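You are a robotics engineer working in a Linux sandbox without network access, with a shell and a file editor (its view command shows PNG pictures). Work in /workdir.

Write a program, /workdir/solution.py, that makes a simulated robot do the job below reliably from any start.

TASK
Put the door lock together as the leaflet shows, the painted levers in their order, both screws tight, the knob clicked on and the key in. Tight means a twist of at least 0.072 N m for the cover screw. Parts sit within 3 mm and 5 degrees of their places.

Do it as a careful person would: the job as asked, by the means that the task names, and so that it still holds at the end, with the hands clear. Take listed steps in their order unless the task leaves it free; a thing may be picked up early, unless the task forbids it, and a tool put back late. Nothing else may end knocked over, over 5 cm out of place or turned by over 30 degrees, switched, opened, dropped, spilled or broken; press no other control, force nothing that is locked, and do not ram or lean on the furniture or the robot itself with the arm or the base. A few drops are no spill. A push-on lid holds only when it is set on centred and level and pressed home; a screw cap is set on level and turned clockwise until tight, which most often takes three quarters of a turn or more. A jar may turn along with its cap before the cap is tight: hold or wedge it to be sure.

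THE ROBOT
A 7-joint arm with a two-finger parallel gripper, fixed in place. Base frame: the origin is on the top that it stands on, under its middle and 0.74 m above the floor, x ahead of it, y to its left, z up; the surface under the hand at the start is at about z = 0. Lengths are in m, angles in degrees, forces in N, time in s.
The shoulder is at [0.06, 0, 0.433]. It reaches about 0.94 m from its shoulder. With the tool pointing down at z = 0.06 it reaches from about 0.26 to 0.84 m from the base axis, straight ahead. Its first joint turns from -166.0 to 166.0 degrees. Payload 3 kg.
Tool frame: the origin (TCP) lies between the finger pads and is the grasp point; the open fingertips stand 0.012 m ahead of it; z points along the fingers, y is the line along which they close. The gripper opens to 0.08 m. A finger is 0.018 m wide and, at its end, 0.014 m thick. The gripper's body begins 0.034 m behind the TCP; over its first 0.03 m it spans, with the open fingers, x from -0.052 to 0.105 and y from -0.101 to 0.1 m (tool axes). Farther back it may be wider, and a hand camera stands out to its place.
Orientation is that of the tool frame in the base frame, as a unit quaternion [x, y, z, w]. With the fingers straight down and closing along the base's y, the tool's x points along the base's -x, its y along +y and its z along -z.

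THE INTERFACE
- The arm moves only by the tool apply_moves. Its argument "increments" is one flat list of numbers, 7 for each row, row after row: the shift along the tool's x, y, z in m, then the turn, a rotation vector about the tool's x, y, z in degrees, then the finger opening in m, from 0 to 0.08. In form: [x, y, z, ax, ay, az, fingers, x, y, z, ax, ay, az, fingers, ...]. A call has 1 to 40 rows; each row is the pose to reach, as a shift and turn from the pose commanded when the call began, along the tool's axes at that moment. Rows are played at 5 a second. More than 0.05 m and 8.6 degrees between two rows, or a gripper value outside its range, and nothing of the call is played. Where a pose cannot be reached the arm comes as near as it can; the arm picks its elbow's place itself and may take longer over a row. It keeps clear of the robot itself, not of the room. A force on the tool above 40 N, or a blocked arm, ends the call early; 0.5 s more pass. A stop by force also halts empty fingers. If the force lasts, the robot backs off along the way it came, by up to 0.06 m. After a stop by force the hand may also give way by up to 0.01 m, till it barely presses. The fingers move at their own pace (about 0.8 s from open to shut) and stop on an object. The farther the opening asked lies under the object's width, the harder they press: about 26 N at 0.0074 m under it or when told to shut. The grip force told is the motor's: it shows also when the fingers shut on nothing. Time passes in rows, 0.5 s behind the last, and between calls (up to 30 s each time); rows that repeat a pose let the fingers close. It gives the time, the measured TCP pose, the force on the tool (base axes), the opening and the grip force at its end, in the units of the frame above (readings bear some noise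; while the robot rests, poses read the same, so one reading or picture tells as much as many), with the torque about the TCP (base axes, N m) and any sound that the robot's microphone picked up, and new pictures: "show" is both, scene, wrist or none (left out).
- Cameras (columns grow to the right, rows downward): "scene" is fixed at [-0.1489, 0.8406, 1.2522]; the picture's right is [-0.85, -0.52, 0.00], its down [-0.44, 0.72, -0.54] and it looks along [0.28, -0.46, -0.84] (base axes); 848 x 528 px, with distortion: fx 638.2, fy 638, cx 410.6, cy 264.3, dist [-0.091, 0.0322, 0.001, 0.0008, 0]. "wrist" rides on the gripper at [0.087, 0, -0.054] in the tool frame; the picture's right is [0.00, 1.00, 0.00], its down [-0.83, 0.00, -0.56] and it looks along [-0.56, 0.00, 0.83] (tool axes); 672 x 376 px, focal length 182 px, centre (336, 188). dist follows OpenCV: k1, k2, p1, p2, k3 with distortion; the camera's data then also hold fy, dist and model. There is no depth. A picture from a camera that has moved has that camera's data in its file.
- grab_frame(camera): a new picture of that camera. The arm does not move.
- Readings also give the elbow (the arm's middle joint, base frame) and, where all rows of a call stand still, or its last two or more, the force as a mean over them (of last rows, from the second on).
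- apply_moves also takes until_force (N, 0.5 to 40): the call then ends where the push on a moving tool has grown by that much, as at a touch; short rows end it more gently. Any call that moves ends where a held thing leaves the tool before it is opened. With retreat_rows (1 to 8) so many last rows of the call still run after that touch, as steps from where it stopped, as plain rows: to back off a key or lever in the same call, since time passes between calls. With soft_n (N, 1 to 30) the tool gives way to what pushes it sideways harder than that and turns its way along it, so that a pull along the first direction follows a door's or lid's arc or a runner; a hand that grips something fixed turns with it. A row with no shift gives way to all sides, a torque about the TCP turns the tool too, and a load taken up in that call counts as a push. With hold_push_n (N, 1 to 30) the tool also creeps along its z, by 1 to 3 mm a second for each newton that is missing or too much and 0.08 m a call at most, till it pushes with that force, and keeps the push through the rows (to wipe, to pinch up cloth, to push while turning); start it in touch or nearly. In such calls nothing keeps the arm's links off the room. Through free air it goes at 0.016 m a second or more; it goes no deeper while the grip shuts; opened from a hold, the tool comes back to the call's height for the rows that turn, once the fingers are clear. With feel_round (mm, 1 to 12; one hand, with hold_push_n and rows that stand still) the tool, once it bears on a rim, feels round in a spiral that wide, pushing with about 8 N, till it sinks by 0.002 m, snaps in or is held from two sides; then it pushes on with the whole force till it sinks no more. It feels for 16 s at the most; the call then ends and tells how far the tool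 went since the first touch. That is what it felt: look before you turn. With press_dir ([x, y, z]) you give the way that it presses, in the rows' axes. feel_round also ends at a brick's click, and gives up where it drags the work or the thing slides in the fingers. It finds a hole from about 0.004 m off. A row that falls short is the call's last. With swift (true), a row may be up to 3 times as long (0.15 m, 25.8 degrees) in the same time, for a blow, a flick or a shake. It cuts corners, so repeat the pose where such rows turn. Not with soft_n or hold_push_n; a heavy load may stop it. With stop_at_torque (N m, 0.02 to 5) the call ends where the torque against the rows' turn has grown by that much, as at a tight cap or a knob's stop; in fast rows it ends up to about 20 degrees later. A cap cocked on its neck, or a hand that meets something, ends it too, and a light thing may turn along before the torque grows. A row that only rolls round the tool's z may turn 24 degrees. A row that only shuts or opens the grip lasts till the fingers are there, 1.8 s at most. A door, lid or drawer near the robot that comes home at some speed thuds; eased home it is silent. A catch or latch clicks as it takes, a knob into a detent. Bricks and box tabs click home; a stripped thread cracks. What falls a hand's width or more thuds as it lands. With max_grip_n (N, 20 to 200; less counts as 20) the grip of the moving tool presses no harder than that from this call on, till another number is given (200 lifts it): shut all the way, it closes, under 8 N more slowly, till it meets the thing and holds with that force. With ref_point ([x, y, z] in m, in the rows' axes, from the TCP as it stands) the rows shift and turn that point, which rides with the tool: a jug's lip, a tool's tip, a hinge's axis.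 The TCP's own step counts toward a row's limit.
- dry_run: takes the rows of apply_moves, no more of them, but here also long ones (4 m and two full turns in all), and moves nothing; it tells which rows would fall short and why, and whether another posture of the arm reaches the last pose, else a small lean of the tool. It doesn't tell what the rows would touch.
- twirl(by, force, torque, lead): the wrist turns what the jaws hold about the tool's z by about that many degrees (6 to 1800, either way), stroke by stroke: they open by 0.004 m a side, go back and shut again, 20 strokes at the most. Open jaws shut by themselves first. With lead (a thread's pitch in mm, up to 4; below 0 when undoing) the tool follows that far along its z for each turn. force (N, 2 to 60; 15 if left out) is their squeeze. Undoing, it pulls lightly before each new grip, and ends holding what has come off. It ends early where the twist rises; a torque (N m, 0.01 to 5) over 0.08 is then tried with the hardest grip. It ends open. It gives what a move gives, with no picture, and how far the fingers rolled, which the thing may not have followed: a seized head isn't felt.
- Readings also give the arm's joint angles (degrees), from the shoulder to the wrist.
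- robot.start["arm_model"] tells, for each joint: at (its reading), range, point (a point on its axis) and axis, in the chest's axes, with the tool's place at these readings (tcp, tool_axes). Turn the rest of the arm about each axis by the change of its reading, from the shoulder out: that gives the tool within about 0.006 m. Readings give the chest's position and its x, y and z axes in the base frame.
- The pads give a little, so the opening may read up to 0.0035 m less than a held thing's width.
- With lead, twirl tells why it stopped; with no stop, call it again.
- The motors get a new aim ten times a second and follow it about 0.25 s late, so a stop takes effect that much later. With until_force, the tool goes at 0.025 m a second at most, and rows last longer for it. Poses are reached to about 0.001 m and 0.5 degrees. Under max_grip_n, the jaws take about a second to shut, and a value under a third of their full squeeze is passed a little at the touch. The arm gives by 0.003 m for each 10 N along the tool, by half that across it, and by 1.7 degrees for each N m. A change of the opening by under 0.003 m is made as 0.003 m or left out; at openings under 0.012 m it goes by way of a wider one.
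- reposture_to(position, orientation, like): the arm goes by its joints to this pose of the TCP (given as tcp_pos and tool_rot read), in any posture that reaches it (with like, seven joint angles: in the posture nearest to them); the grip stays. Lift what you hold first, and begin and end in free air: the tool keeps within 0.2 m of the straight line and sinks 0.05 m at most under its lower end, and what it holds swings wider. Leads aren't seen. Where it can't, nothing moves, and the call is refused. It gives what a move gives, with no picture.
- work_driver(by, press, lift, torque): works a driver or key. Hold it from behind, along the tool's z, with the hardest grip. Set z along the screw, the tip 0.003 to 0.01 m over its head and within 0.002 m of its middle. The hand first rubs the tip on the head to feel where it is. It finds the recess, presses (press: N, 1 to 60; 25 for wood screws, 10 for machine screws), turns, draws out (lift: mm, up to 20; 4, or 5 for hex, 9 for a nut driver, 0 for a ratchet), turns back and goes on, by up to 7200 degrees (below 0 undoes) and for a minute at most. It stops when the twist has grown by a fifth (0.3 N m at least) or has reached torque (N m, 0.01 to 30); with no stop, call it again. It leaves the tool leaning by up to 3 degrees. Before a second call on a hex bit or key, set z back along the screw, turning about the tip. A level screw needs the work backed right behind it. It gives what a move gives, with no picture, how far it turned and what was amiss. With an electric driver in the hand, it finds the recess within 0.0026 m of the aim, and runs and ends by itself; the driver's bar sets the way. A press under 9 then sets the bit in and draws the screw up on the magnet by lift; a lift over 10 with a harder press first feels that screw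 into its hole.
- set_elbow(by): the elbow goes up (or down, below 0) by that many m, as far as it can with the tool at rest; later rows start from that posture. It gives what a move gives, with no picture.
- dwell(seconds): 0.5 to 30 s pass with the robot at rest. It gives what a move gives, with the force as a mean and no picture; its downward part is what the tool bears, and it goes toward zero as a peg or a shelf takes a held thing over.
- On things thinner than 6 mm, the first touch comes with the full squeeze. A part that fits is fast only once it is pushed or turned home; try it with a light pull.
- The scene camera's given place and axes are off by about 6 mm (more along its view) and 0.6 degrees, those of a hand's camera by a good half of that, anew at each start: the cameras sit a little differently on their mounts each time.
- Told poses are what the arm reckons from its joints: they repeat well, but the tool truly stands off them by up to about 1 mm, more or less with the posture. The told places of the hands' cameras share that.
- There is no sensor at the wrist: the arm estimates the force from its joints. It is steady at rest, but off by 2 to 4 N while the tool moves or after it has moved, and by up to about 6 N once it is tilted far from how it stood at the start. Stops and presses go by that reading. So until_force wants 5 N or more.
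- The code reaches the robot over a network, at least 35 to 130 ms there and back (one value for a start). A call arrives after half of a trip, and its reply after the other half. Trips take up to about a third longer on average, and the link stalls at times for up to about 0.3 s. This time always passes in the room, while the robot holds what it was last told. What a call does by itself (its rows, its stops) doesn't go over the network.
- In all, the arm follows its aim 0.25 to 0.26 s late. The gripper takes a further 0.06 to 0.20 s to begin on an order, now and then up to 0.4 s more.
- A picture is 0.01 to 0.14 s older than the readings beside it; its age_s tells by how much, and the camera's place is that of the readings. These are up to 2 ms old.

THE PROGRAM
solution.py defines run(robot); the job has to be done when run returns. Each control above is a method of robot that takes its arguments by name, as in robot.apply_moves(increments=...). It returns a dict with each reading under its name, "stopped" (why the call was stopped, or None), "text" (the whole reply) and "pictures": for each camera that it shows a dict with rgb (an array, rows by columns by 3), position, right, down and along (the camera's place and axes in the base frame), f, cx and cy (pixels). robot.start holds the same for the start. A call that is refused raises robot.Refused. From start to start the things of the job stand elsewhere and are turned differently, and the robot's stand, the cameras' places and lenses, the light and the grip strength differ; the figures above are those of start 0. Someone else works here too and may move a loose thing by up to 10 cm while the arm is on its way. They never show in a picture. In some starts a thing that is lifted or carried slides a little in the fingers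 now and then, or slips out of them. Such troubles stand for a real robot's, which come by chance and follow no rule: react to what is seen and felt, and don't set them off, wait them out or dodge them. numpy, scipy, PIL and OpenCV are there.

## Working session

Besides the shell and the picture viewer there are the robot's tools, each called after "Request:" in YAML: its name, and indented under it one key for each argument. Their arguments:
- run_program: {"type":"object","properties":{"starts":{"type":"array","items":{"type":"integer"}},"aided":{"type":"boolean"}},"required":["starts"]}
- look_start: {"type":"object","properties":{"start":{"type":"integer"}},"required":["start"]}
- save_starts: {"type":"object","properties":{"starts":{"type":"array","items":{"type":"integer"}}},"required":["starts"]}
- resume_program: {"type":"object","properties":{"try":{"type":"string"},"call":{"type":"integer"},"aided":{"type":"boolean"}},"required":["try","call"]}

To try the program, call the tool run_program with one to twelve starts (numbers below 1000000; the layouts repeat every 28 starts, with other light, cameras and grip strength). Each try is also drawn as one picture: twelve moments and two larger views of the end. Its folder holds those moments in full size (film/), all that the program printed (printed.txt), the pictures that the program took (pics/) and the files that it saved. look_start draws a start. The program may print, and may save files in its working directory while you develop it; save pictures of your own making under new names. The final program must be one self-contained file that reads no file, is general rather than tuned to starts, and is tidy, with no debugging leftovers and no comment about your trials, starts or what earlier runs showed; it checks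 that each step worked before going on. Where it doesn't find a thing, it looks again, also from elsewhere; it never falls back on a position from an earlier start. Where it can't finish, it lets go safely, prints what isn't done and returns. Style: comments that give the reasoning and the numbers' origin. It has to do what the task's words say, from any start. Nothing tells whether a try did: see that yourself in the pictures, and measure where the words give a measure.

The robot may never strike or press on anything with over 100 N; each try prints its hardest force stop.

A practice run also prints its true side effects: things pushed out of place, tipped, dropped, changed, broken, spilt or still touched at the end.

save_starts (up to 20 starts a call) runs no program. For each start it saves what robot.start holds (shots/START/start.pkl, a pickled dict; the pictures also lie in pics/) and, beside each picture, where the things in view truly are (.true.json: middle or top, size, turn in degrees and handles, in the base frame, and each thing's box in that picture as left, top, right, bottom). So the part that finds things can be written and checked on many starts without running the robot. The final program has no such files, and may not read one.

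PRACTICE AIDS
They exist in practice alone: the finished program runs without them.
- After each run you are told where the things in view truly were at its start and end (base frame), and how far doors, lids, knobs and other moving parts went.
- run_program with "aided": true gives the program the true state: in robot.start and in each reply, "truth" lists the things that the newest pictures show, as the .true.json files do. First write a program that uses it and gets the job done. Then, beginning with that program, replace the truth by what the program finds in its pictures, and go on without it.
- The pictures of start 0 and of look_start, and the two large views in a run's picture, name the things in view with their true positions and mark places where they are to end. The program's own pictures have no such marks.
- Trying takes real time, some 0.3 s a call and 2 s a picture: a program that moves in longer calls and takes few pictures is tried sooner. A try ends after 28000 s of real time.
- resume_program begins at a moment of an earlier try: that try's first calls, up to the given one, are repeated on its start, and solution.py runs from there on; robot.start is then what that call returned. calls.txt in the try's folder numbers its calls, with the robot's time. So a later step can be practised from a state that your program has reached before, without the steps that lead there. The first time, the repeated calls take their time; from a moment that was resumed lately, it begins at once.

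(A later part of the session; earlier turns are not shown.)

```bash
cd /workdir; cat src/h_bench.py src/i_steps.py; cat dev/exp_lib.py dev/go_on.py
```

```text
# ----------------------------------------------------------------------------
# What is known of the bench, and looking it over
# ----------------------------------------------------------------------------

FIXTURES = ['case', 'leaflet', 'drivers', 'rack', 'pin block']
PARTS = [name for name, thing in THINGS.items() if thing.loose]
SCREWS, PINS = ['first screw', 'second screw'], ['key', 'spindle']

# Merits (see Search.judge): a thing in plain view, one that may be a look-alike, one that is half covered.
SURE, FAIR, POOR = 0.9, 0.76, 0.6


def spread_over(area, spacing=0.025):
    """Points all over an area, at the height of a lying part."""
    points = carry(area.T, grid(*(np.arange(-h, h + MM, spacing) for h in area.half[:2]), [0]))
    return points[gap(points[:, None], 0, [area]) < MM] * [1, 1, 0] + 18 * MM * Z


class Bench:
    def __init__(self, arm):
        self.arm, self.rng, self.poses = arm, arm.rng, {'stand': np.eye(4)}
        self.unknown_height, self.evidence, self.merits, self.guesses, self.fitted = 265, [], {}, {}, []

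    def others(self, *left_out):
        return [(THINGS[name], T) for name, T in self.poses.items() if name not in left_out]

    def frame(self):
        """The bench's own axes, from the foot of the leaflet: x along the bench, y toward the wall."""
        return pose(self.poses['leaflet'][:3, 3], rot(2, yaw_of(self.poses['case'])))

    def blocks(self, *left_out):
        """The bench, the wall, the leaflet with its easel, and the other known things as obstacles."""
        room = [slab(0)]
        if 'leaflet' in self.poses:
            room += [block(self.frame(), (-3000, 220, 0), (3000, 600, 2000)),
                     block(self.poses['leaflet'], (-213, 0, -100), (213, 310, 2)),
                     block(self.poses['leaflet'] @ pose(R=LEAFLET_LEAN.T), (-213, 0, 0), (213, 300, 20))]
        if 'drivers' in self.poses:
            # The electric driver's direction bar sticks out 20 mm at its side.
            room.append(block(self.poses['drivers'], (30, -42, 70), (56, 42, 120)))
        return room + [b for thing, T in self.others('stand', 'leaflet', *left_out) for b in thing.blocks(T)]

    def air_blocks(self):
        """Obstacles for the ways between tasks: these also pass over anything that has been overlooked or moved."""
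        return self.blocks() + [slab(self.unknown_height)]

    def vantages(self, points, distance, blocks):
        """Free tool poses that look at some of the points, and how well each shows each point (0 to 1)."""
        rng, count = self.rng, 1500
        R = rot(2, rng.uniform(0, 360, count)) @ FINGERS_DOWN @ rot(1, rng.choice([0, 0, 0, 15, 30], count))
        rays = np.c_[rng.normal(0, 0.4, count), rng.uniform(-0.85, 0.2, count), np.ones(count)]
        rays = carry(self.arm.mount, rays * distance * rng.triangular(0.7, 0.8, 1.7, (count, 1)))
        tools, hand = pose(rng.choice(points, count) - np.einsum('nij,nj->ni', R, rays), R), self.arm.outline()
        tools = tools[gap(carry(tools, hand[:, :3]), hand[:, 3], blocks + STAND) > 28 * MM]
        cameras = tools @ self.arm.mount
        x, y, z = np.moveaxis(carry(inv(cameras), points), -1, 0)
        rays = unit(cameras[:, None, :3, 3] - points).astype(np.float32)
        # The picture spans 1.85 by 1.03 focal lengths each way, and the fingers begin 0.29 below its middle.
        framed = (np.abs(x) < 1.6 * z) & (y > -0.93 * z) & (y < 0.27 * z) & (rays[..., 2] > 0.55)
        slanting = np.clip(2.7 - 2 * rays[..., 2], 0, 1)
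        return tools, rays, framed * slanting * (distance / np.maximum(z, distance)) ** 3

    def look_over(self, points, distance, times, left_out=(), apart=30):
        """Pictures that show each point from about that distance and from so many sides, so many degrees apart."""
        arm, screens = self.arm, self.blocks(*left_out) + STAND
        blocks = self.air_blocks()
        tools, rays, worth = self.vantages(points, distance, blocks)
        wanted, checked, views, enough = np.full(len(points), float(times)), np.zeros(len(tools), bool), [], 0.3
        for _ in range(min(2 * len(tools), 900)):
            way = inv(arm.T) @ tools
            gain = worth @ np.sqrt(wanted / times)
            best = (gain / (1 + length(way[:, :3, 3]) + length(turn_of(way)) / 300) * (gain > enough)).argmax()
            if gain[best] <= enough:
                break
            if not checked[best]:
                checked[best], framed = True, np.flatnonzero(worth[best])
                worth[best, framed] *= ~shadowed(spot(tools[best], arm.mount[:3, 3]), points[framed], screens)
                continue
            seen, posture = worth[best].copy(), arm.posture_for([tools[best]], blocks)
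            worth[best] = 0
            if posture is None:
                continue
            try:
                arm.travel(posture[0], blocks)
            except NoWay:
                continue
            views.append(arm.look())
            enough, wanted = max(enough, 0.06 * gain[best]), np.maximum(wanted - (seen > 0.5 * seen.max()), 0)
            worth *= 1 - (seen > 0.5 * seen.max()) * np.clip(1 - length(rays - rays[best]) / np.radians(apart), 0, 1)
        return views

    def ring_of_views(self):
        """Pictures from high above, all round the robot; the fingers stand differently in each, for calibrating."""
        arm, views = self.arm, []
        arm.line(at(z=max(0, 340 - arm.aim[2, 3] / MM)) @ arm.aim)
        for i, azimuth in enumerate(np.arange(-75, 76, 25) * (-1 if arm.aim[1, 3] > 0 else 1)):
            radius, pitch = ((470, 10), (380, 20))[i % 2]
            T = at(yaw=azimuth) @ at(radius, 0, 340) @ pose(R=FINGERS_DOWN @ rot(1, pitch))
            arm.travel(arm.posture_for([T], [])[0], [slab(self.unknown_height)])
            arm.play([arm.aim] * 5, (20 + 10 * i) * MM)
            views.append(arm.look())
        return views

    def weigh(self, views):
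        """From now on, go by these pictures."""
        if not views:
            raise NoWay('the camera cannot be brought to see the place')
        self.evidence = [Evidence(view, self.wood) for view in views]
        for name, T in self.poses.items():
            self.note(name, T)

    def note(self, name, T):
        T = raised(T, max(-THINGS[name].foot(T) / MM, 0)) if name in PARTS else T
        self.poses[name] = self.guesses[name] = T
        for picture in self.evidence:
            picture.explain(name, T, self.others(name))

    def forget(self, name):
        self.poses.pop(name, None)
        for picture in self.evidence:
            picture.forget(name)

    def seek(self, name, least, area=None, sites=0):
        """Weigh the last guess at a thing's pose against what a search turns up; keep the best if it has that merit."""
        self.forget(name)
        search, thing = Search(self, name), THINGS[name]
        areas = [] if area is None else search.sites(area, sites) if sites else [area]
        guesses = [T for part in areas for T in search.run(part)[:2 if sites else 4]]
        # A pin that was dropped may have gone into its hole, where little of it shows.
        if guesses and thing.colour == 'steel' and 'cover' in self.fitted:
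            guesses.append(self.poses['case'] @ STEPS[name].seat)
        results = [search.judge(T) for T in guesses + [self.guesses.get(name)] if T is not None]
        if not results:
            return False
        if guesses and name == 'key':
            # The key's round bow fits whichever way its dull shank points.
            swings = pose(KEY_BOW * MM * Z, rot(0, np.arange(-56, 57, 7))) @ at(z=-KEY_BOW)
            results += [search.judge(T) for T in max(results, key=first)[1] @ swings]
        if guesses and name in PARTS:
            T = max(results, key=first)[1]
            results += [search.judge(T @ pose(thing.middle, rot(axis, 180)) @ pose(-thing.middle)) for axis in range(3)]
        self.merits[name], T = max(results, key=first)
        self.guesses[name] = thing.levelled(self.key_by_slot(T) if name == 'key' else thing.upright_twin(T))
        if self.merits[name] > least:
            self.note(name, self.guesses[name])
        return name in self.poses

    def key_by_slot(self, T):
        """A standing key's bit is hidden in the keyhole or in the pin block's slot, but each takes it one way round only."""
        case, holder = self.poses['case'], self.guesses['pin block']
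        in_lock = length(spot(inv(case), T[:3, 3])[:2] / MM - KEY_AXIS) < 20
        ahead = case[:3, 0] if in_lock else (T - holder)[:3, 3]
        return T @ at(yaw=180) if tilt_of(T) < 15 and T[:3, 0] @ ahead < 0 else T

    def find_fixtures(self):
        """Other jobs stand farther along the bench, so all is sought round the case once that is found."""
        for least in (SURE, SURE, SURE, FAIR, FAIR, POOR):
            if 'case' in self.poses or self.seek('case', least, around(SHOULDER, 950)):
                break
        else:
            return False
        for least in (SURE, FAIR, FAIR, POOR):
            for name in FIXTURES:
                if name not in self.poses:
                    self.seek(name, least, around(self.middle('case'), 550))
        return all(name in self.poses for name in FIXTURES)

    def find_parts(self, area):
        """Large parts and clear cases first: each takes its edges out of the search for the rest."""
        for names in ([name for name in PARTS if name not in SCREWS], SCREWS):
            for least, sites in ((SURE, 0), (FAIR, 5), (POOR, 3)):
                for name in names:
                    if name in PINS and name not in self.poses:
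                        self.seek(name, FAIR, around(self.middle('pin block'), 100))
                    if name not in self.poses:
                        self.seek(name, least, area, sites)

    def review(self, names):
        """Check known things against the pictures, where two of them show the thing well."""
        for name in names:
            thing, T = THINGS[name], self.poses[name]
            if (Search(self, name).view_weights(carry(T, thing.swatches(T, 12))) > 0).mean(1).sum() > 1.5:
                self.seek(name, FAIR) or self.seek(name, 0.45, self.surroundings(name, 25))

    def survey(self, area):
        self.weigh(self.look_over(spread_over(area), 0.24, 3))
        self.review([name for name in FIXTURES[1:] + self.loose() if gap(self.middle(name)[None], 0, [area]) < 0])
        if 'pin block' not in self.poses:
            self.seek('pin block', FAIR, area)
        self.find_parts(area)

    def inspect(self, name):
        """Look closely at the place where a part is thought to be, and at its neighbours. Tells whether it is there."""
        thing, T = THINGS[name], self.guesses[name]
        near = [other for other in self.loose() if other != name
                and length(self.middle(other) - self.middle(name)) < thing.radius + THINGS[other].radius + 0.02]
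        points = carry(T, thing.swatches(T, 8)) + 2 * MM * Z
        self.weigh(self.look_over(points, 0.15 + 0.4 * thing.radius, 3, PARTS + ['pin block'], 55))
        wider = self.surroundings(name, 50)
        if name in PINS and 'pin block' in self.poses:
            self.review(['pin block'])
        self.seek(name, POOR, self.surroundings(name, 25))
        trace('inspect', name, len(self.evidence), self.merits[name], self.guesses[name])
        self.review(near)
        for other in PARTS:
            if other not in self.poses:
                self.seek(other, FAIR, wider)
        return name in self.poses

    def locate(self, name):
        """Find a part as it lies now: where it was last seen, else round that place, else on the whole bench."""
        areas = [self.workplace(300), self.workplace(450)]
        if name in self.guesses:
            areas.insert(0, self.surroundings(name, 130))
            if self.inspect(name):
                return
        for area in areas:
            self.survey(area)
            if name in self.guesses and self.inspect(name):
                return
        raise NotFound(f'the {name} was not found')

    def loose(self):
        return [name for name in PARTS if name in self.poses and name not in self.fitted]

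    def surroundings(self, name, margin):
        return around(self.middle(name), THINGS[name].radius / MM + margin)

    def middle(self, name):
        return spot(self.guesses[name], THINGS[name].middle)

    def workplace(self, margin):
        """The stretch of the bench that the fixtures stand on, and so many mm more to either side."""
        along = [spot(inv(self.frame()), self.poses[name][:3, 3])[0] / MM for name in FIXTURES if name in self.poses]
        return block(self.frame(), (min(along) - margin, -560, -100), (max(along) + margin, 100, 400))
# ----------------------------------------------------------------------------
# The leaflet's steps (mm). A pinch is a point between two opposite faces, the
# direction across them, their distance, and how far under the point the
# fingertips reach; its cost ranks it among the others.
# ----------------------------------------------------------------------------

Pinch = namedtuple('Pinch', 'point across width depth cost')

# seat: the part's pose in the case's frame. hover: the height over it at which the part still clears all.
# drop: the height from which it may be let go where the fingers do not fit in any deeper.
# facing: the side of the part that the hand camera should see. aside: where, from its seat, it is let go.
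# slack: how far short it may stop and yet be past the rims that could hold it up.
# guide: a part with some play of its own that this one has to meet.
Step = namedtuple('Step', 'seat hover drop pinches facing aside slack guide', defaults=[np.zeros(3), at(), 2.3, None])

ANY_WAY = rot(2, np.arange(0, 180, 15)) @ Y


def pinches(points, directions, width, depths, cost=0):
    """Every combination; later points and depths are worse."""
    return [Pinch(np.array(point) * MM, across, width * MM, depth * MM, cost + 2 * i + 6 * k)
            for i, point in enumerate(points) for across in directions for k, depth in enumerate(depths)]


def lever_step(number, name):
    """The levers lie 2.55 mm apart on the pivot's collar; they are held across the belly, near their centre."""
    low, high = THINGS[name].low[1] / MM, THINGS[name].high[1] / MM
    height = 29.4 + 2.55 * number
    points = [(x, (low + high) / 2, 1.2) for x in (38, 35, 42, 50, 58)]
    return Step(at(*PIVOT, height), RIM + 4 - height, 3, pinches(points, [Y], high - low, [3.2, 1.1, 0.4, -0.3]),
                -X, slack=2.8)


LEVERS = [colour + ' lever' for colour in ('red', 'blue', 'yellow', 'green', 'orange')]
SCREW_PINCHES = pinches([(0, 0, 13.5)], ANY_WAY, 8.6, [3, 1.5]) + pinches([(0, 0, 8)], [Z], 16, [1.5], 10)
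STEPS = {
    'follower': Step(at(*SPINDLE_AXIS, FLOOR), 7, 0, pinches([(0, 0, 12.5)], ANY_WAY, 20, [4])
                     + pinches([(0, 0, 20.5)], ANY_WAY, 13.6, [3], 10), Y),
    'deadbolt': Step(at(32, -14, FLOOR), 24, 9, pinches([(44.5, 0, 11)], [X], 35.3, [5, 2])
                     + pinches([(34, 0, 11), (42, 0, 11)], [Y], 29.6, [5, 2])
                     + pinches([(16, 0, 1.6), (-20, 0, 1.6), (-50, 0, 1.6)], [Y], 19.6, [1.5], 30)
                     + pinches([(44.5, y, 9) for y in (-13, 13)], [X], 35.3, [2.5], 20), aside=at(1.2), slack=2.7),
    **{name: lever_step(number, name) for number, name in enumerate(LEVERS)},
    'snib': Step(at(32, 64.5, FLOOR), 24, 9, pinches([(0, 10.5, 13), (0, 7.3, 13)], [X], 28, [5, 2])
                 + pinches([(0, 0, 10)], [Y], 24.6, [4, 2])),
    # A finger just fails to fit between the spring and the wall; let go farther in, the spring rolls into its groove.
    'spring': Step(at(-23, 42.2, 31.6), 24, 18, pinches([(x, 0, 0) for x in (0, 8, -8, 14, -14)], [Y], 13.2, [3.5, 2])
                   + pinches([(0, 0, 0)], [X], 35, [3.5], 15), aside=at(2, -3), slack=6),
    'latch bolt': Step(at(47, 40, FLOOR), 24, 9, pinches([(x, 2, 9) for x in (2.8, -10, -25)], [Y], 8, [4, 2])
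                       + pinches([(22, -2, 12)], [Y], 20, [4, 2], 10) + pinches([(22, -2, 15)], [Y], 20, [2], 20)
                       + pinches([(x, 2, 11.3) for x in (2.8, -10)], [Y], 8, [1.8], 20)
                       + pinches([(31.5, y, 5) for y in (-6, 10)], [X], 37.6, [3], 25)
                       + pinches([(-47, y, 9) for y in (-12.5, 16.5)], [X], 7.1, [4], 35)
                       + pinches([(22, -2, 8.5)], [Z], 17, [4, 0]), slack=2.7),
    'cover': Step(at(0, 0, RIM), 6, 0, pinches([(-29, -27, 7.5)], [Y], 12, [4]), slack=1.2),
    # Unscrewed, a screw stands on the start of its thread, 4.5 mm short of home.
    **{name: Step(at(*post, 40.5), 11, 2, SCREW_PINCHES, guide='cover') for name, post in zip(SCREWS, POSTS)},
    'keep': Step(at(99.8, 0, FLOOR), 25, 9, pinches([(0, y, 21) for y in (0, 20, -20, 45, -45)], [X], 30.8, [4, 2])),
    'key': Step(at(*KEY_AXIS, FLOOR), 33, 0, pinches([(0, 0, 57)], [X], 4.4, [7, 3])
                + pinches([(0, 0, 59.7)], [Y], 26, [6, 2], 15) + pinches([(0, 0, 36)], [Y], 5.8, [2], 35),
                -Y, guide='cover'),
    'spindle': Step(at(*SPINDLE_AXIS, FLOOR), 27, 0, pinches([(0, 0, 46)], [X, Y], 8, [8, 3.5])
                    + pinches([(0, 0, 10)], [X, Y], 8, [3.5], 6), slack=12, guide='follower'),
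    'rose': Step(at(*SPINDLE_AXIS, 48), 37, 3, pinches([(0, 0, 4.5)], ANY_WAY, 40, [3]), slack=6, guide='spindle'),
    'knob': Step(at(*SPINDLE_AXIS, 58), 27, 0, pinches([(0, 0, 35)], [Y], 33, [8, 4])
                 + pinches([(0, 0, 35)], rot(2, [-12, 12]) @ Y, 34.5, [8, 4], 12)
                 + pinches([(0, 0, 14)], ANY_WAY, 22, [5], 25), slack=6, guide='spindle'),
}

# Held by the ends of its tab, the cover (4.5 N) tips in the fingers if lifted; it can be slid that way.
SLIDING_PINCHES = {'cover': pinches([(-37.65, -22.5, 8)], [X], 39.1, [4])}

# Held by the ends of its oval, the knob twists when it is pushed on; that way it is only moved about the bench.
SHIFTING_PINCHES = {'knob': pinches([(0, 0, 36)], [X], 54, [8, 4], 15)}

# Holes that the corner of a fingertip can be hooked into.
HOLES = {'cover': (*SPINDLE_AXIS, 0.5), 'rose': (0, 0, 8)}
import pickle, os, sys, builtins, time, traceback
np.set_printoptions(precision=1, suppress=True, linewidth=170)
def six(T): return np.r_[T[:3,3]*1000,turn_of(T)]
def fmt(x):
    if isinstance(x,(float,np.floating)): return round(float(x),2)
    if isinstance(x,np.ndarray): return '['+' '.join('%g'%(round(float(v),1)+0) for v in x.ravel())+']'
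    return x
def print(*a):
    with open('dbg.txt','a') as f: builtins.print(DEV['robot'].n,*map(fmt,a),file=f)
LIMIT=600; DEV={}; T0=time.time()
def trace(*a):
    a=list(a)
    if getattr(a[-1],'shape',0)==(4,4):
        with open('log.pkl','ab') as f: pickle.dump(dict(tag=a[0],n=DEV['robot'].n,name=a[1],T=a[-1]),f)
        a[-1:]=['vs',versus(a[1],a[-1],DEV['robot'].truth)]
    if a[0] in('FITTED','survey'):
        import resource
        a+=['t=%d cpu=%d sim=%d mem=%d'%(time.time()-T0,time.process_time(),DEV['job'].arm.reply['clock'],resource.getrusage(0).ru_maxrss/1000)]; j=DEV['job']; b=j.bench
        pickle.dump(dict(poses=b.poses,guesses=b.guesses,fitted=b.fitted,wood=b.wood,mount=j.arm.mount,tight=j.tight,opening=j.arm.opening),open('state%d.pkl'%DEV['robot'].n,'wb'))
    print(*a)
class Proxy:
    def __init__(s,r): s.r=r; s.start=r.start; s.Refused=r.Refused; s.n=0; s.truth={}; s.eat(r.start)
    def eat(s,r):
        k=0
        for t in r.get('truth',[]):
            if t['name'].endswith('screw'): k+=1; s.truth['screw%d'%k]=t
            s.truth[t['name']]=t
    def __getattr__(s,name):
        def f(**k):
            d={a:(np.round(b,3).tolist() if a in('position','press_dir') else np.round(b).astype(int).tolist() if a=='like' else (len(b)//7,np.round(np.array(b[-7:])*[1e3,1e3,1e3,1,1,1,1e3],1).tolist()) if a=='increments' else b) for a,b in k.items() if a!='orientation'}
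            with open('trace.txt','a') as o:
                t=time.time()
                try: r=getattr(s.r,name)(**k)
                except s.Refused as e: o.write(f'REFUSED {name} {d} {e}\n'); raise
                s.n+=1; s.eat(r)
                o.write(f"{s.n} {time.time()-t:.1f}s {name} {d} -> "+(f"t={r['clock']} p={r['tcp_pos']} F={r['ft_force']} w={r['gripper_width']} q={np.round(r['joint angles']).astype(int).tolist()} {r['stopped'] or ''} {' '.join(l for l in r['text'].splitlines() if 'heard' in l or 'short' in l or 'went' in l)}" if 'tcp_pos' in r else r['text'][:300])+'\n')
            return r
        return f
_look=Arm.look
def look(self):
    v=_look(self); j=DEV['job']
    with open('log.pkl','ab') as f: pickle.dump(dict(tag='look',n=DEV['robot'].n,tool=v.tool,opening=v.opening,mount=self.mount,f=v.f,c=v.centre+.5,poses=j.bench.poses,name=j.hand.name,hold=j.hand.hold,truth=DEV['robot'].truth,q=self.q,png=cv2.imencode('.png',v.rgb)[1]),f)
    return v
Arm.look=look
_init=Job.__init__
def init(self,robot): DEV['job']=self; _init(self,robot)
Job.__init__=init
def guarded(f):
    def run(robot):
        import signal,threading
        def late(*a): raise KeyboardInterrupt('watchdog')
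        signal.signal(signal.SIGALRM,late); signal.alarm(LIMIT)
        t=threading.Timer(LIMIT+60,lambda:os._exit(1)); t.daemon=True; t.start()
        DEV['robot']=Proxy(robot); cv2.setNumThreads(1)
        try: f(DEV['robot'])
        except BaseException: print(traceback.format_exc())
        signal.alarm(0); t.cancel()
    return run
TN={'follower':'follower','deadbolt':'deadbolt','snib':'snib','spring':'latch spring','latch bolt':'latch bolt','cover':'lock cover','keep':'bolt keep','key':'door key','spindle':'square spindle','rose':'knob rose','knob':'oval door knob','first screw':'cover screw','second screw':'cover screw'}
for c in ('red','blue','yellow','green','orange'): TN[c+' lever']=c+'-painted lock lever'
def versus(n,T,truth):
    t=truth.get(TN.get(n)); m=spot(T,THINGS[n].middle)
    if t is None: return np.zeros(0)
    if 'screw' in n: t=min((truth[k] for k in truth if k.startswith('screw') or k=='cover screw'),key=lambda t:length(m-t['centre']))
    per={'spindle':90,'knob':180,'spring':180,'rose':1e-3}.get(n,1e-3 if 'screw' in n else 360)
    return np.r_[(m-t['centre'])*1000,wrap(yaw_of(T)-t.get('yaw',0),per),0 if n=='spring' else tilt_of(T)-t.get('tilt',0)]
_persist=Job.persist
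def persist(self,action,name,tries):
    try: _persist(self,action,name,min(tries,TRIES))
    except Exception as e:
        print('GAVE UP',name,e if isinstance(e,Setback) else traceback.format_exc())
        try: self.free_hand()
        except Exception: print(traceback.format_exc())
        if name=='cover' or action.__name__=='x': raise
Job.persist=persist
TRIES=5; LIMIT=4600
run=guarded(run)
```

```bash
cd /workdir; cat src/a_geometry.py src/b_kinematics.py src/c_shapes.py
```

```text
from collections import namedtuple
from functools import lru_cache
from itertools import islice, product
from operator import itemgetter

import cv2
import numpy as np
from scipy.spatial import ConvexHull
from scipy.spatial.transform import Rotation

MM = 1e-3
X, Y, Z = np.eye(3)
first, second = itemgetter(0), itemgetter(1)


# ----------------------------------------------------------------------------
# Poses (4 x 4 matrices; metres and degrees)
# ----------------------------------------------------------------------------

def rot(axis, degrees):
    """Rotation(s) about the x, y or z axis (0, 1, 2)."""
    a = np.radians(np.asarray(degrees, float))
    i, j = (axis + 1) % 3, (axis + 2) % 3
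    R = np.zeros(a.shape + (3, 3))
    R[..., axis, axis] = 1
    R[..., i, i] = R[..., j, j] = np.cos(a)
    R[..., j, i] = np.sin(a)
    R[..., i, j] = -np.sin(a)
    return R


def turn(vector):
    """Rotation(s) from rotation vectors in degrees."""
    return Rotation.from_rotvec(vector, degrees=True).as_matrix()


def turn_of(R):
    """Rotation vector(s) in degrees."""
    return Rotation.from_matrix(R[..., :3, :3]).as_rotvec(degrees=True)


def pose(position=(0, 0, 0), R=np.eye(3)):
    position = np.asarray(position, float)
    T = np.zeros(np.broadcast_shapes(position.shape[:-1], R.shape[:-2]) + (4, 4))
    T[..., :3, :3], T[..., :3, 3], T[..., 3, 3] = R, position, 1
    return T


def at(x=0, y=0, z=0, yaw=0):
    """A level pose given in millimetres."""
    return pose(np.array([x, y, z]) * MM, rot(2, yaw))


def raised(T, height):
    """A pose so many mm higher; a stack of poses for several heights."""
    return pose(np.multiply.outer(height, Z) * MM) @ T


def inv(T):
    return np.linalg.inv(T)


def carry(T, points):
    """Points (n x 3) carried by one pose or a stack of poses."""
    return points @ np.swapaxes(T[..., :3, :3], -1, -2) + T[..., None, :3, 3]


def spot(T, point):
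    """One point carried by a pose."""
    return T[..., :3, :3] @ point + T[..., :3, 3]


def length(v):
    return np.sqrt(np.einsum('...i,...i->...', v, v))


def unit(v):
    return v / np.maximum(length(v), 1e-12)[..., None]


def wrap(degrees, period=360):
    return (degrees + period / 2) % period - period / 2


def yaw_of(T):
    return np.degrees(np.arctan2(T[..., 1, 0], T[..., 0, 0]))


def tilt_of(T):
    return np.degrees(np.arccos(np.clip(T[..., 2, 2], -1, 1)))


def between(A, B, fractions):
    """Poses on the straight way from A to B."""
    f = np.asarray(fractions, float)[:, None]
    D = inv(A) @ B
    return A @ pose(f * D[:3, 3], turn(f * turn_of(D)))


def along(corners, step):
    """Poses at most a step apart on the straight ways from corner to corner."""
    legs = [between(A, B, np.linspace(0, 1, int(length((B - A)[:3, 3]) / step) + 2)[1:])
            for A, B in zip(corners, corners[1:])]
    return np.concatenate([[corners[0]], *legs])


def grid(*axes):
    """Every combination of the given values, one per row."""
    return np.stack(np.meshgrid(*axes, indexing='ij'), -1).reshape(-1, len(axes)).astype(float)


def nudge(motion):
    """Small motion(s), in mm and degrees, as pose(s)."""
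    return pose(motion[..., :3] * MM, turn(motion[..., 3:]))


Block = namedtuple('Block', 'T half round bounds')


def block(T, low, high, round_=False):
    """An obstacle: the box, or upright cylinder, between two corners (mm) in frame T."""
    T, half = T @ pose(np.add(low, high) * MM / 2), np.subtract(high, low) * MM / 2
    extent = np.abs(T[:3, :3]) @ half
    return Block(T, half, round_, (T[:3, 3] - extent).tolist() + (T[:3, 3] + extent).tolist())


def slab(height):
    return block(np.eye(4), (-3000, -3000, -200), (3000, 3000, height))


def around(point, radius):
    """The area within so many mm of a point."""
    return block(pose(point * [1, 1, 0]), (-radius, -radius, -100), (radius, radius, 400), True)


def nearby(blocks, points, margin):
    (x0, y0, z0), (x1, y1, z1) = (points.min(0) - margin).tolist(), (points.max(0) + margin).tolist()
    return [b for b in blocks if b.bounds[0] < x1 and b.bounds[1] < y1 and b.bounds[2] < z1
            and b.bounds[3] > x0 and b.bounds[4] > y0 and b.bounds[5] > z0]


def gap(points, radii, blocks, horizon=0.04):
    """Least distance (up to the horizon) between spheres (... x n x 3) and blocks; negative where they overlap."""
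    best = np.full(points.shape[:-2], horizon)
    if not points.size:
        return best
    flat = np.ascontiguousarray(points.reshape(-1, 3).T, np.float32)
    for T, half, round_, _ in nearby(blocks, flat.T, horizon + np.max(radii)):
        R = T[:3, :3].T.astype(np.float32)
        d = np.abs(R @ flat - (R @ T[:3, 3:]).astype(np.float32))
        if round_:
            d[0], d[1] = np.sqrt(d[0] * d[0] + d[1] * d[1]), -1
        d -= half[:, None].astype(np.float32)
        outside = np.maximum(d, 0)
        d = np.sqrt((outside * outside).sum(0)) + np.minimum(d.max(0), 0)
        best = np.minimum(best, (d.reshape(points.shape[:-1]) - radii).min(-1))
    return best


def shadowed(eye, points, blocks):
    """Which points (n x 3) the blocks hide from an eye."""
    hidden = np.zeros(len(points), bool)
    for T, half, *_ in nearby(blocks, np.r_[points, [eye]], 0):
        origin, rays = (eye - T[:3, 3]) @ T[:3, :3], T[:3, :3].T @ (points - eye).T + 1e-12
        a, b = (-half - origin)[:, None] / rays, (half - origin)[:, None] / rays
        hidden |= np.maximum(np.minimum(a, b).max(0), 0) < np.minimum(np.maximum(a, b).min(0), 1)
    return hidden
# ----------------------------------------------------------------------------
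# The arm's kinematics and outline
# ----------------------------------------------------------------------------

# Link lengths and joint ranges as robot.start["arm_model"] gives them, written
# for the posture in which all readings are zero (the arm points straight up).
SHOULDER = np.array([0.06, 0.0, 0.433])
UPPER_ARM = np.array([0.0825, 0.0, 0.316])
FOREARM = np.array([-0.0825, 0.0, 0.384])
WRIST_TO_TCP = np.array([-0.088, 0.0, 0.207])
RANGES = np.array([[-164, 164], [-99, 99], [-164, 164], [6, 174], [-164, 164], [-33, 120], [-209, 119]], float)
FINGERS_DOWN = np.diag([-1.0, 1.0, -1.0])
FINGERTIP = 12 * MM

# The robot's own stand, measured from pictures: its plate (which overhangs the bench),
# the foot under it, the base's back and front, the first joint's column, and the mast behind.
PLATE = (-175, 148, -131, 217, 68, 102)
STAND = [block(np.eye(4), *corners) for corners in (
    (PLATE[::2], PLATE[1::2]), ((-113, -113, 0), (113, 113, 70), True),
    ((-100, -98, 100), (95, 98, 240)), ((-20, -80, 100), (140, 80, 240), True), ((-5, -65, 240), (125, 65, 500)),
    ((-200, -131, 100), (-90, 217, 1500)))]


def links(q):
    """Frames of the upper arm, the forearm, the wrist and the tool for joint angles (... x 7)."""
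    q = np.asarray(q, float)
    R3 = rot(2, q[..., 0]) @ rot(1, q[..., 1]) @ rot(2, q[..., 2])
    R4 = R3 @ rot(1, q[..., 3])
    R5 = R4 @ rot(2, q[..., 4])
    R6 = R5 @ rot(1, q[..., 5])
    wrist = SHOULDER + R3 @ UPPER_ARM + R4 @ FOREARM
    return (pose(SHOULDER, R3), pose(wrist, R5), pose(wrist, R6),
            pose(wrist + R6 @ WRIST_TO_TCP, R6 @ rot(2, q[..., 6])))


def tool_pose(q):
    return links(q)[3]


def slack(q):
    """Degrees left to the nearest end of a joint's range."""
    return np.minimum(q - RANGES[:, 0], RANGES[:, 1] - q).min(-1)


def within_reach(tools):
    """A quick test: the wrist, which lies on a circle round the tool's z, has to be within the arm's length."""
    shoulder = spot(inv(tools), SHOULDER) + WRIST_TO_TCP * Z
    return np.hypot(length(shoulder[..., :2]) + WRIST_TO_TCP[0], shoulder[..., 2]) < length(UPPER_ARM) + length(FOREARM)


def postures(T, step=8.0):
    """All postures that reach a tool pose, in closed form for a series of last joint angles."""
    q7 = np.arange(RANGES[6, 0] + 4, RANGES[6, 1], step)
    R6 = T[:3, :3] @ rot(2, -q7)
    reach = T[:3, 3] - R6 @ WRIST_TO_TCP - SHOULDER
    a, b = length(UPPER_ARM), length(FOREARM)
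    found = []
    with np.errstate(invalid='ignore', divide='ignore'):
        bend = np.arccos((length(reach) ** 2 - a * a - b * b) / (2 * a * b))
        q4 = np.degrees(bend + np.arctan2(*UPPER_ARM[::2]) - np.arctan2(*FOREARM[::2]))
        u = rot(1, -q4) @ UPPER_ARM + FOREARM
        w = np.einsum('nji,nj->ni', R6, reach)
        roll = np.degrees(np.arcsin(-w[:, 1] / u[:, 0]))
        for q5 in (roll, wrap(180 - roll)):
            q6 = wrap(np.degrees(np.arctan2(u[:, 0] * np.cos(np.radians(q5)), u[:, 2]) - np.arctan2(w[:, 0], w[:, 2])))
            M = R6 @ rot(1, -q6) @ rot(2, -q5) @ rot(1, -q4)
            for s in (1, -1):
                q1 = np.degrees(np.arctan2(s * M[:, 1, 2], s * M[:, 0, 2]))
                q3 = np.degrees(np.arctan2(s * M[:, 2, 1], -s * M[:, 2, 0]))
                found.append(np.stack([q1, s * tilt_of(M), q3, q4, q5, q6, q7], 1))
    q = np.concatenate(found)
    return q[slack(q) > 0]


def follow(q, path):
    """Postures (steps x n x 7) along tool poses, by the least joint motion, as the controller moves."""
    q, out = np.array(q, float), []
    for T in path:
        for _ in range(2):
            upper, fore, wrist, tool = links(q)
            axes = np.stack([np.broadcast_to(Z, (len(q), 3)), rot(2, q[:, 0]) @ Y, upper[:, :3, 2], upper[:, :3, 1],
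                             fore[:, :3, 2], fore[:, :3, 1], tool[:, :3, 2]], 1)
            pivots = np.stack([upper[:, :3, 3]] * 3 + [spot(upper, UPPER_ARM)] + [wrist[:, :3, 3]] * 2
                              + [tool[:, :3, 3]], 1)
            J = np.concatenate([np.cross(axes, tool[:, None, :3, 3] - pivots), axes], 2)
            error = np.c_[T[:3, 3] - tool[:, :3, 3], np.radians(turn_of(T @ inv(tool)))]
            q = q + np.degrees(J @ np.linalg.solve(np.swapaxes(J, 1, 2) @ J + 1e-5 * np.eye(6), error[..., None]))[..., 0]
        out.append(q)
    return np.array(out)


def spheres(*groups):
    """Spheres (x, y, z, radius) from groups of coordinates in mm."""
    return np.concatenate([grid(*(np.atleast_1d(v) for v in group)) for group in groups]) * MM


# The links and the hand as spheres, sized from pictures of the robot.
LINK_SPHERES = (
    spheres((82, [-50, 50], 316, 62)),
    spheres((0, 0, [-290, -220], 60), (0, 40, -170, 50), (0, 85, [-120, -60], 44), (0, 78, 0, 58)),
    spheres((0, 0, 0, 56), (-88, 0, [-40, 5, 50], 48)))
PALM_SPHERES = spheres(
    ([-12, 12], np.linspace(-92, 92, 14), -42, 8), (0, np.linspace(-82, 82, 7), [-62, -104], 24),
    (0, [-66, 66], -130, 30), (95, [-8, 8], -66, 21), (40, 0, -90, 12), (62, 0, -80, 12),
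    (-41, [-7, 7], [-52, -72], 13))


def finger_spheres(opening):
    one = spheres(([-5.5, 0, 5.5], [4, 10.5], [8, 0], 4), ([-5, 5], 13, -11, 6), ([-5, 5], 19, -22, 7))
    one[:, 1] += opening / 2
    return np.concatenate([one, one * [1, -1, 1, 1]])


@lru_cache(None)
def finger_skin(opening, half_width=9):
    """Both fingers' outsides as small spheres, for work in tight places. Behind the pads the fingers thicken."""
    xs, rings = np.linspace(1.2 - half_width, half_width - 1.2, 6), []
    for z in (7, 3, -1, -6, -11, -16, -21, -26, -32):
        ys = np.linspace(1.2, np.interp(z, [-26, -6], [27, 14.3]) - 1.2, 5)
        rings += [(xs, ys[[0, -1]], z, 1.2), (xs[[0, -1]], ys[1:-1], z, 1.2)]
    one = spheres((xs, np.linspace(1.2, 13.1, 5), 10.8, 1.2), *rings) + [0, opening / 2, 0, 0]
    return np.concatenate([one, one * [1, -1, 1, 1]])


def hand_spheres(opening):
    return np.concatenate([PALM_SPHERES, finger_spheres(opening)])


def clearance(q, hand, blocks):
    """Least distance of the arm and the hand's spheres to the blocks, the stand and the shoulder."""
    groups = LINK_SPHERES + (hand,)
    points = np.concatenate([carry(T, s[:, :3]) for T, s in zip(links(q), groups)], -2)
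    radii = np.concatenate([s[:, 3] for s in groups])
    n = len(LINK_SPHERES[0])
    least = gap(points, radii, blocks + STAND)
    for side, drop in ((-0.065, 0), (0.065, 0), (-0.04, 0.09), (0.04, 0.09)):
        bulge = SHOULDER + rot(2, q[..., 0]) @ np.array([0, side, -drop])
        least = np.minimum(least, (length(points[..., n:, :] - bulge[..., None, :]) - radii[n:]).min(-1) - 0.06)
    return least


def plan_route(start, goal, hand, blocks, margin, rng):
    """Postures between which the joints can run straight with the margin kept (a two-tree random search).

    Near either end, which may itself be closer to something, the margin grows with the tool's way.
    """
    ends = np.array([start, goal])
    end_room = clearance(ends, hand, blocks) - 1.5 * MM
    end_points = tool_pose(ends)[:, :3, 3]

    def free_share(a, b):
        """How much of the way from a to b is free."""
        f = np.linspace(0, 1, int(np.abs((b - a) * [1, 1, 0.7, 0.7, 0.4, 0.4, 0.25]).sum() / 2.5) + 3)
        q = a + f[:, None] * (b - a)
        away = length(tool_pose(q)[:, None, :3, 3] - end_points)
        hit = clearance(q, hand, blocks) < np.minimum(margin, (end_room + 0.15 * away).min(1))
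        return f[max(hit.argmax() - 2, 0)] if hit.any() else 1.0

    if free_share(start, goal) == 1:
        return [start, goal]
    for height in end_points[:, 2].max() + np.array([0, 0.03, 0.07, 0.12, 0.18, 0.26]):
        raised = [follow([q], pose(np.linspace(0, height - z, 5)[1:, None] * Z) @ tool_pose(q))[-1, 0]
                  for q, z in zip(ends, end_points[:, 2]) if height > z + 5 * MM]
        route = [start, *raised, goal]
        if all(slack(q) > 2 for q in raised) and all(free_share(a, b) == 1 for a, b in zip(route, route[1:])):
            return route
    trees = [[[start]], [[goal]]]
    for attempt in range(300):
        grown, other = trees[attempt % 2], trees[1 - attempt % 2]
        # Samples lean back and open the elbow, which lifts the hand over the bench.
        sample = start + rng.uniform(-0.1, 1.1) * (goal - start) + rng.normal(0, 6 + attempt / 3, 7)
        sample[1] *= rng.uniform(0, 1)
        sample[3] -= rng.uniform(0, 30)
        sample = np.clip(sample, RANGES[:, 0] + 6, RANGES[:, 1] - 6)
        branch = min(grown, key=lambda way: length(way[-1] - sample))
        share = free_share(branch[-1], sample)
        if share == 0:
            continue
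        branch = branch + [branch[-1] + share * (sample - branch[-1])]
        grown.append(branch)
        meeting = min(other, key=lambda way: length(way[-1] - branch[-1]))
        if free_share(branch[-1], meeting[-1]) == 1:
            way = (branch + meeting[::-1])[::1 if attempt % 2 == 0 else -1]
            route, i = [way[0]], 0
            while i < len(way) - 1:
                i = next(j for j in range(len(way) - 1, i, -1) if j == i + 1 or free_share(way[i], way[j]) == 1)
                route.append(way[i])
            return route
    return None
# ----------------------------------------------------------------------------
# Shapes. A solid is a list of faces, a face a list of loops (its rim, then its
# holes) that run anticlockwise as seen from outside. Solids are given in mm.
# ----------------------------------------------------------------------------

def circle(radius, x=0, y=0, sides=20):
    a = np.arange(sides) * 2 * np.pi / sides
    return np.c_[x + radius * np.cos(a), y + radius * np.sin(a)]


def rectangle(x0, x1, y0, y1):
    return np.array([[x0, y0], [x1, y0], [x1, y1], [x0, y1]], float)


def level(outline, z):
    return np.c_[outline, np.full(len(outline), float(z))]


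def band(lower, upper):
    """The faces between two loops."""
    return [[quad] for quad in np.stack([lower, np.roll(lower, -1, 0), np.roll(upper, -1, 0), upper], 1)]


def prism(outline, z0, z1, holes=()):
    loops = [np.array(outline, float)] + [np.array(hole, float)[::-1] for hole in holes]
    faces = [[level(loop, z1) for loop in loops], [level(loop[::-1], z0) for loop in loops]]
    return faces + [face for loop in loops for face in band(level(loop, z0), level(loop, z1))]


def box(x0, x1, y0, y1, z0, z1):
    return prism(rectangle(x0, x1, y0, y1), z0, z1)


def loft(loops):
    return [[loops[0][::-1]], [loops[-1]]] + [face for a, b in zip(loops, loops[1:]) for face in band(a, b)]


def lathe(profile, x=0, y=0, sides=20):
    """A round solid from (radius, z) pairs, bottom first."""
    return loft([level(circle(radius, x, y, sides), z) for radius, z in profile])


def mark(outline, z):
    """Something flat on an upper face: paint, or the mouth of a blind hole."""
    return [[level(outline, z)]]


def moved(solid, R=np.eye(3), shift=(0, 0, 0)):
    return [[loop @ R.T + shift for loop in face] for face in solid]


def enclosure(corners):
    """The cylinder, or else the box, round a solid: a frame, two corners in it, and whether it is round."""
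    for R in (np.roll(np.eye(3), shift, 0) for shift in range(3)):
        low, high = (corners @ R).min(0), (corners @ R).max(0)
        if length((corners @ R - (low + high) / 2)[:, :2]).max() < 0.51 * (high - low)[:2].min():
            return pose(R=R), low, high, True
    return np.eye(4), corners.min(0), corners.max(0), False


class Shape:
    """Solids prepared for matching with pictures: points along their edges, and what hides them."""

    def __init__(self, solids, spacing=1.5):
        triangles, normals, edges, self.boxes = [], [], {}, []
        for number, solid in enumerate(solids):
            for face in solid:
                normal = unit(np.cross(face[0], np.roll(face[0], -1, 0)).sum(0))
                for loop in face:
                    if len(solid) > 1:
                        triangles += [loop[[0, i, i + 1]] for i in range(1, len(loop) - 1)]
                        normals += [normal] * (len(loop) - 2)
                    corners = list(map(tuple, loop))
                    for a, b in zip(corners, corners[1:] + corners[:1]):
                        edges.setdefault((number, frozenset((a, b))), [a, b, normal, normal])[3] = normal
            if len(solid) > 1:
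                self.boxes.append(enclosure(np.concatenate([face[0] for face in solid])))
        self.triangles, self.normals = np.array(triangles) * MM, np.array(normals)
        self.corners = np.unique(self.triangles.reshape(-1, 3), axis=0)
        self.low, self.high = self.corners.min(0), self.corners.max(0)
        self.middle = (self.low + self.high) / 2
        self.radius = length(self.corners - self.middle).max()

        self.edges = np.array(list(edges.values()))
        a, b, left, right = self.edges.transpose(1, 0, 2)
        count = np.maximum(np.round(length(b - a) / spacing), 1).astype(int)
        edge = np.repeat(np.arange(len(a)), count)
        share = np.concatenate([(np.arange(n) + 0.5) / n for n in count])
        points = (a[edge] + share[:, None] * (b - a)[edge]) * MM
        left, right = left[edge], right[edge]
        sharp = ((left * right).sum(1) < np.cos(np.radians(33))) | (left == right).all(1)
        # Where two solids meet flush, or one lies in the other, no edge shows.
        over_left, over_right, over_both = (self.holds(points + 0.2 * MM * d)
                                            for d in (left - right, right - left, left + right))
        keep = ~(over_left & over_right) & ((over_left | over_right) == over_both) | (left == right).all(1)
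        keep = np.where(sharp, keep, ~over_both)
        self.edge, self.share = edge[keep], share[keep]
        self.points, self.left, self.right, self.sharp = points[keep], left[keep], right[keep], sharp[keep]
        self.steps = ((b - a) / count[:, None])[self.edge] * MM

    def crossings(self, eye, points, side=1, short=0.0):
        """How often the sight line to each point enters the solids (side -1: leaves them)."""
        height = ((eye - self.triangles[:, 0]) * self.normals).sum(1)
        facing = side * height > 0
        a, b, c = (self.triangles[facing] - eye).transpose(1, 0, 2)
        rays = points - eye
        signs = [rays @ np.cross(p, q).T < 0 for p, q in ((a, b), (b, c), (c, a))]
        passed = side * (rays @ self.normals[facing].T + height[facing]) < -short
        through = passed & (signs[0] == signs[1]) & (signs[0] == signs[2])
        # The triangles of a hole run the other way round and cancel those of its face.
        return side * (2 * (through & signs[0]).sum(1) - through.sum(1))

    def holds(self, points):
        far = np.array([0.31, 0.47, 0.83])
        return self.crossings(far, points) > self.crossings(far, points, -1)

    def hides(self, eye, points):
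        return self.crossings(eye, points, short=0.15 * MM) > 0

    def visible(self, eye):
        """Indices of the edge points that show from an eye (in the shape's frame)."""
        rays = eye - self.points
        left, right = (rays * self.left).sum(1) > 0, (rays * self.right).sum(1) > 0
        shown = np.flatnonzero(np.where(self.sharp, left | right, left != right))
        return shown[~self.hides(eye, self.points[shown])]

    def blocks(self, T):
        return [block(T @ frame, *bounds) for frame, *bounds in self.boxes]


SIDES = np.r_[np.eye(3), -np.eye(3)]


class Thing(Shape):
    """A shape with what the search needs: its colour, points that have it, and the ways it can lie.

    A fixture has a stance. A round thing spins about one axis; twins are the turns that leave a thing alike.
    """

    def __init__(self, colour, solids, coloured=None, stance=None, spacing=1.5, spins=None, twins=(np.eye(3),), coils=()):
        super().__init__(solids, spacing)
        rng = np.random.default_rng(0)
        inner = rng.uniform(self.low, self.high, (1500, 3))
        self.inner = inner[self.holds(inner)]
        self.colour, self.centre, self.loose, self.spins = colour, self.inner.mean(0), stance is None, spins
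        self.twins = pose(self.middle, np.array(twins)) @ pose(-self.middle)
        self.rests = self.stable_rests(rng) if self.loose else np.array([stance])
        self.surface = self.scatter(np.ones(len(self.normals)), 600, np.random.default_rng(0))
        self.tops = np.array([self.top(side, rng) if coloured is None else rng.uniform(*coloured, (48, 3)) * MM
                              for side in SIDES])

        # Edge points for the search, those first that show from most sides.
        looks = Shape([*solids, *coils], spacing) if coils else self
        shown = np.where(looks.sharp, 1, 0.3) * (0.3 if self.loose else 1e-6)
        for eye in rot(2, np.arange(10, 360, 45)) @ np.array([0.15, 0, 0.25]) + self.middle:
            shown[looks.visible(eye)] += 1
        order = np.argsort(rng.exponential(size=len(shown)) / (shown * length(looks.steps)))
        self.samples = [a[order] for a in (looks.points, unit(looks.steps), looks.left, looks.right, looks.sharp)]

    def scatter(self, weights, count, rng):
        """Random points on the faces, with their normals."""
        a, b, c = self.triangles.transpose(1, 0, 2)
        area = length(np.cross(b - a, c - a)) * weights
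        chosen = rng.choice(len(area), count, p=area / area.sum())
        points = np.einsum('ni,nij->nj', rng.dirichlet([1, 1, 1], count), self.triangles[chosen])
        good = self.holds(points - 0.3 * MM * self.normals[chosen])
        return points[good], self.normals[chosen[good]]

    def top(self, side, rng):
        """Points on the faces that look up when that side is up."""
        points, _ = self.scatter(self.normals @ side > 0.6, 200, rng)
        return np.resize(points[~self.hides(side + 0.01, points)], (48, 3))

    def swatches(self, T, count):
        """Points to read the colour at. Upright faces of metal mirror the bench, so they lie on top."""
        return self.tops[(T[..., 2, :3] @ SIDES.T).argmax(-1), :count]

    def stable_rests(self, rng):
        """Upright for one half; for the other, on faces of the hull that the centre of mass lies over."""
        hull = ConvexHull(self.corners)
        normals, offsets = hull.equations[:, :3], hull.equations[:, 3]
        feet = self.centre - normals * (normals @ self.centre + offsets)[:, None]
        a, b, c = self.corners[hull.simplices].transpose(1, 0, 2)
        chance = length(np.cross(b - a, c - a)) * ((feet @ normals.T + offsets).max(1) < 0.01 * MM)
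        return np.array([np.eye(3)] * 24 + [Rotation.align_vectors(-Z, normal)[0].as_matrix()
                                            for normal in rng.choice(normals, 24, p=chance / chance.sum())])

    def poise(self, R):
        """Height of the centre of mass over the lowest corner. A thing that is let go tips the way that lowers it."""
        return (R[..., 2, :3] @ (self.centre - self.corners).T).max(-1)

    def upright_twin(self, T):
        """Of the poses that look the same, the most upright one; a round thing gets its y axis level."""
        twins = T @ (self.twins if self.spins is None else pose(R=rot(self.spins, np.arange(360))))
        return twins[(tilt_of(twins).round(1) + np.abs(twins[:, 2, 1]) * (self.spins is not None)).argmin()]

    def levelled(self, T):
        """The pose without a tilt that is too small for the pictures to tell."""
        if tilt_of(T) > (13 if self.radius < 10 * MM else np.degrees(1.3 * MM / self.radius)):
            return T
        return pose(spot(T, self.middle), rot(2, yaw_of(T))) @ pose(-self.middle)

    def foot(self, T):
        """Height of the lowest corner."""
        return (T[..., 2, :3] @ self.corners.T).min(-1) + T[..., 2, 3]
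```

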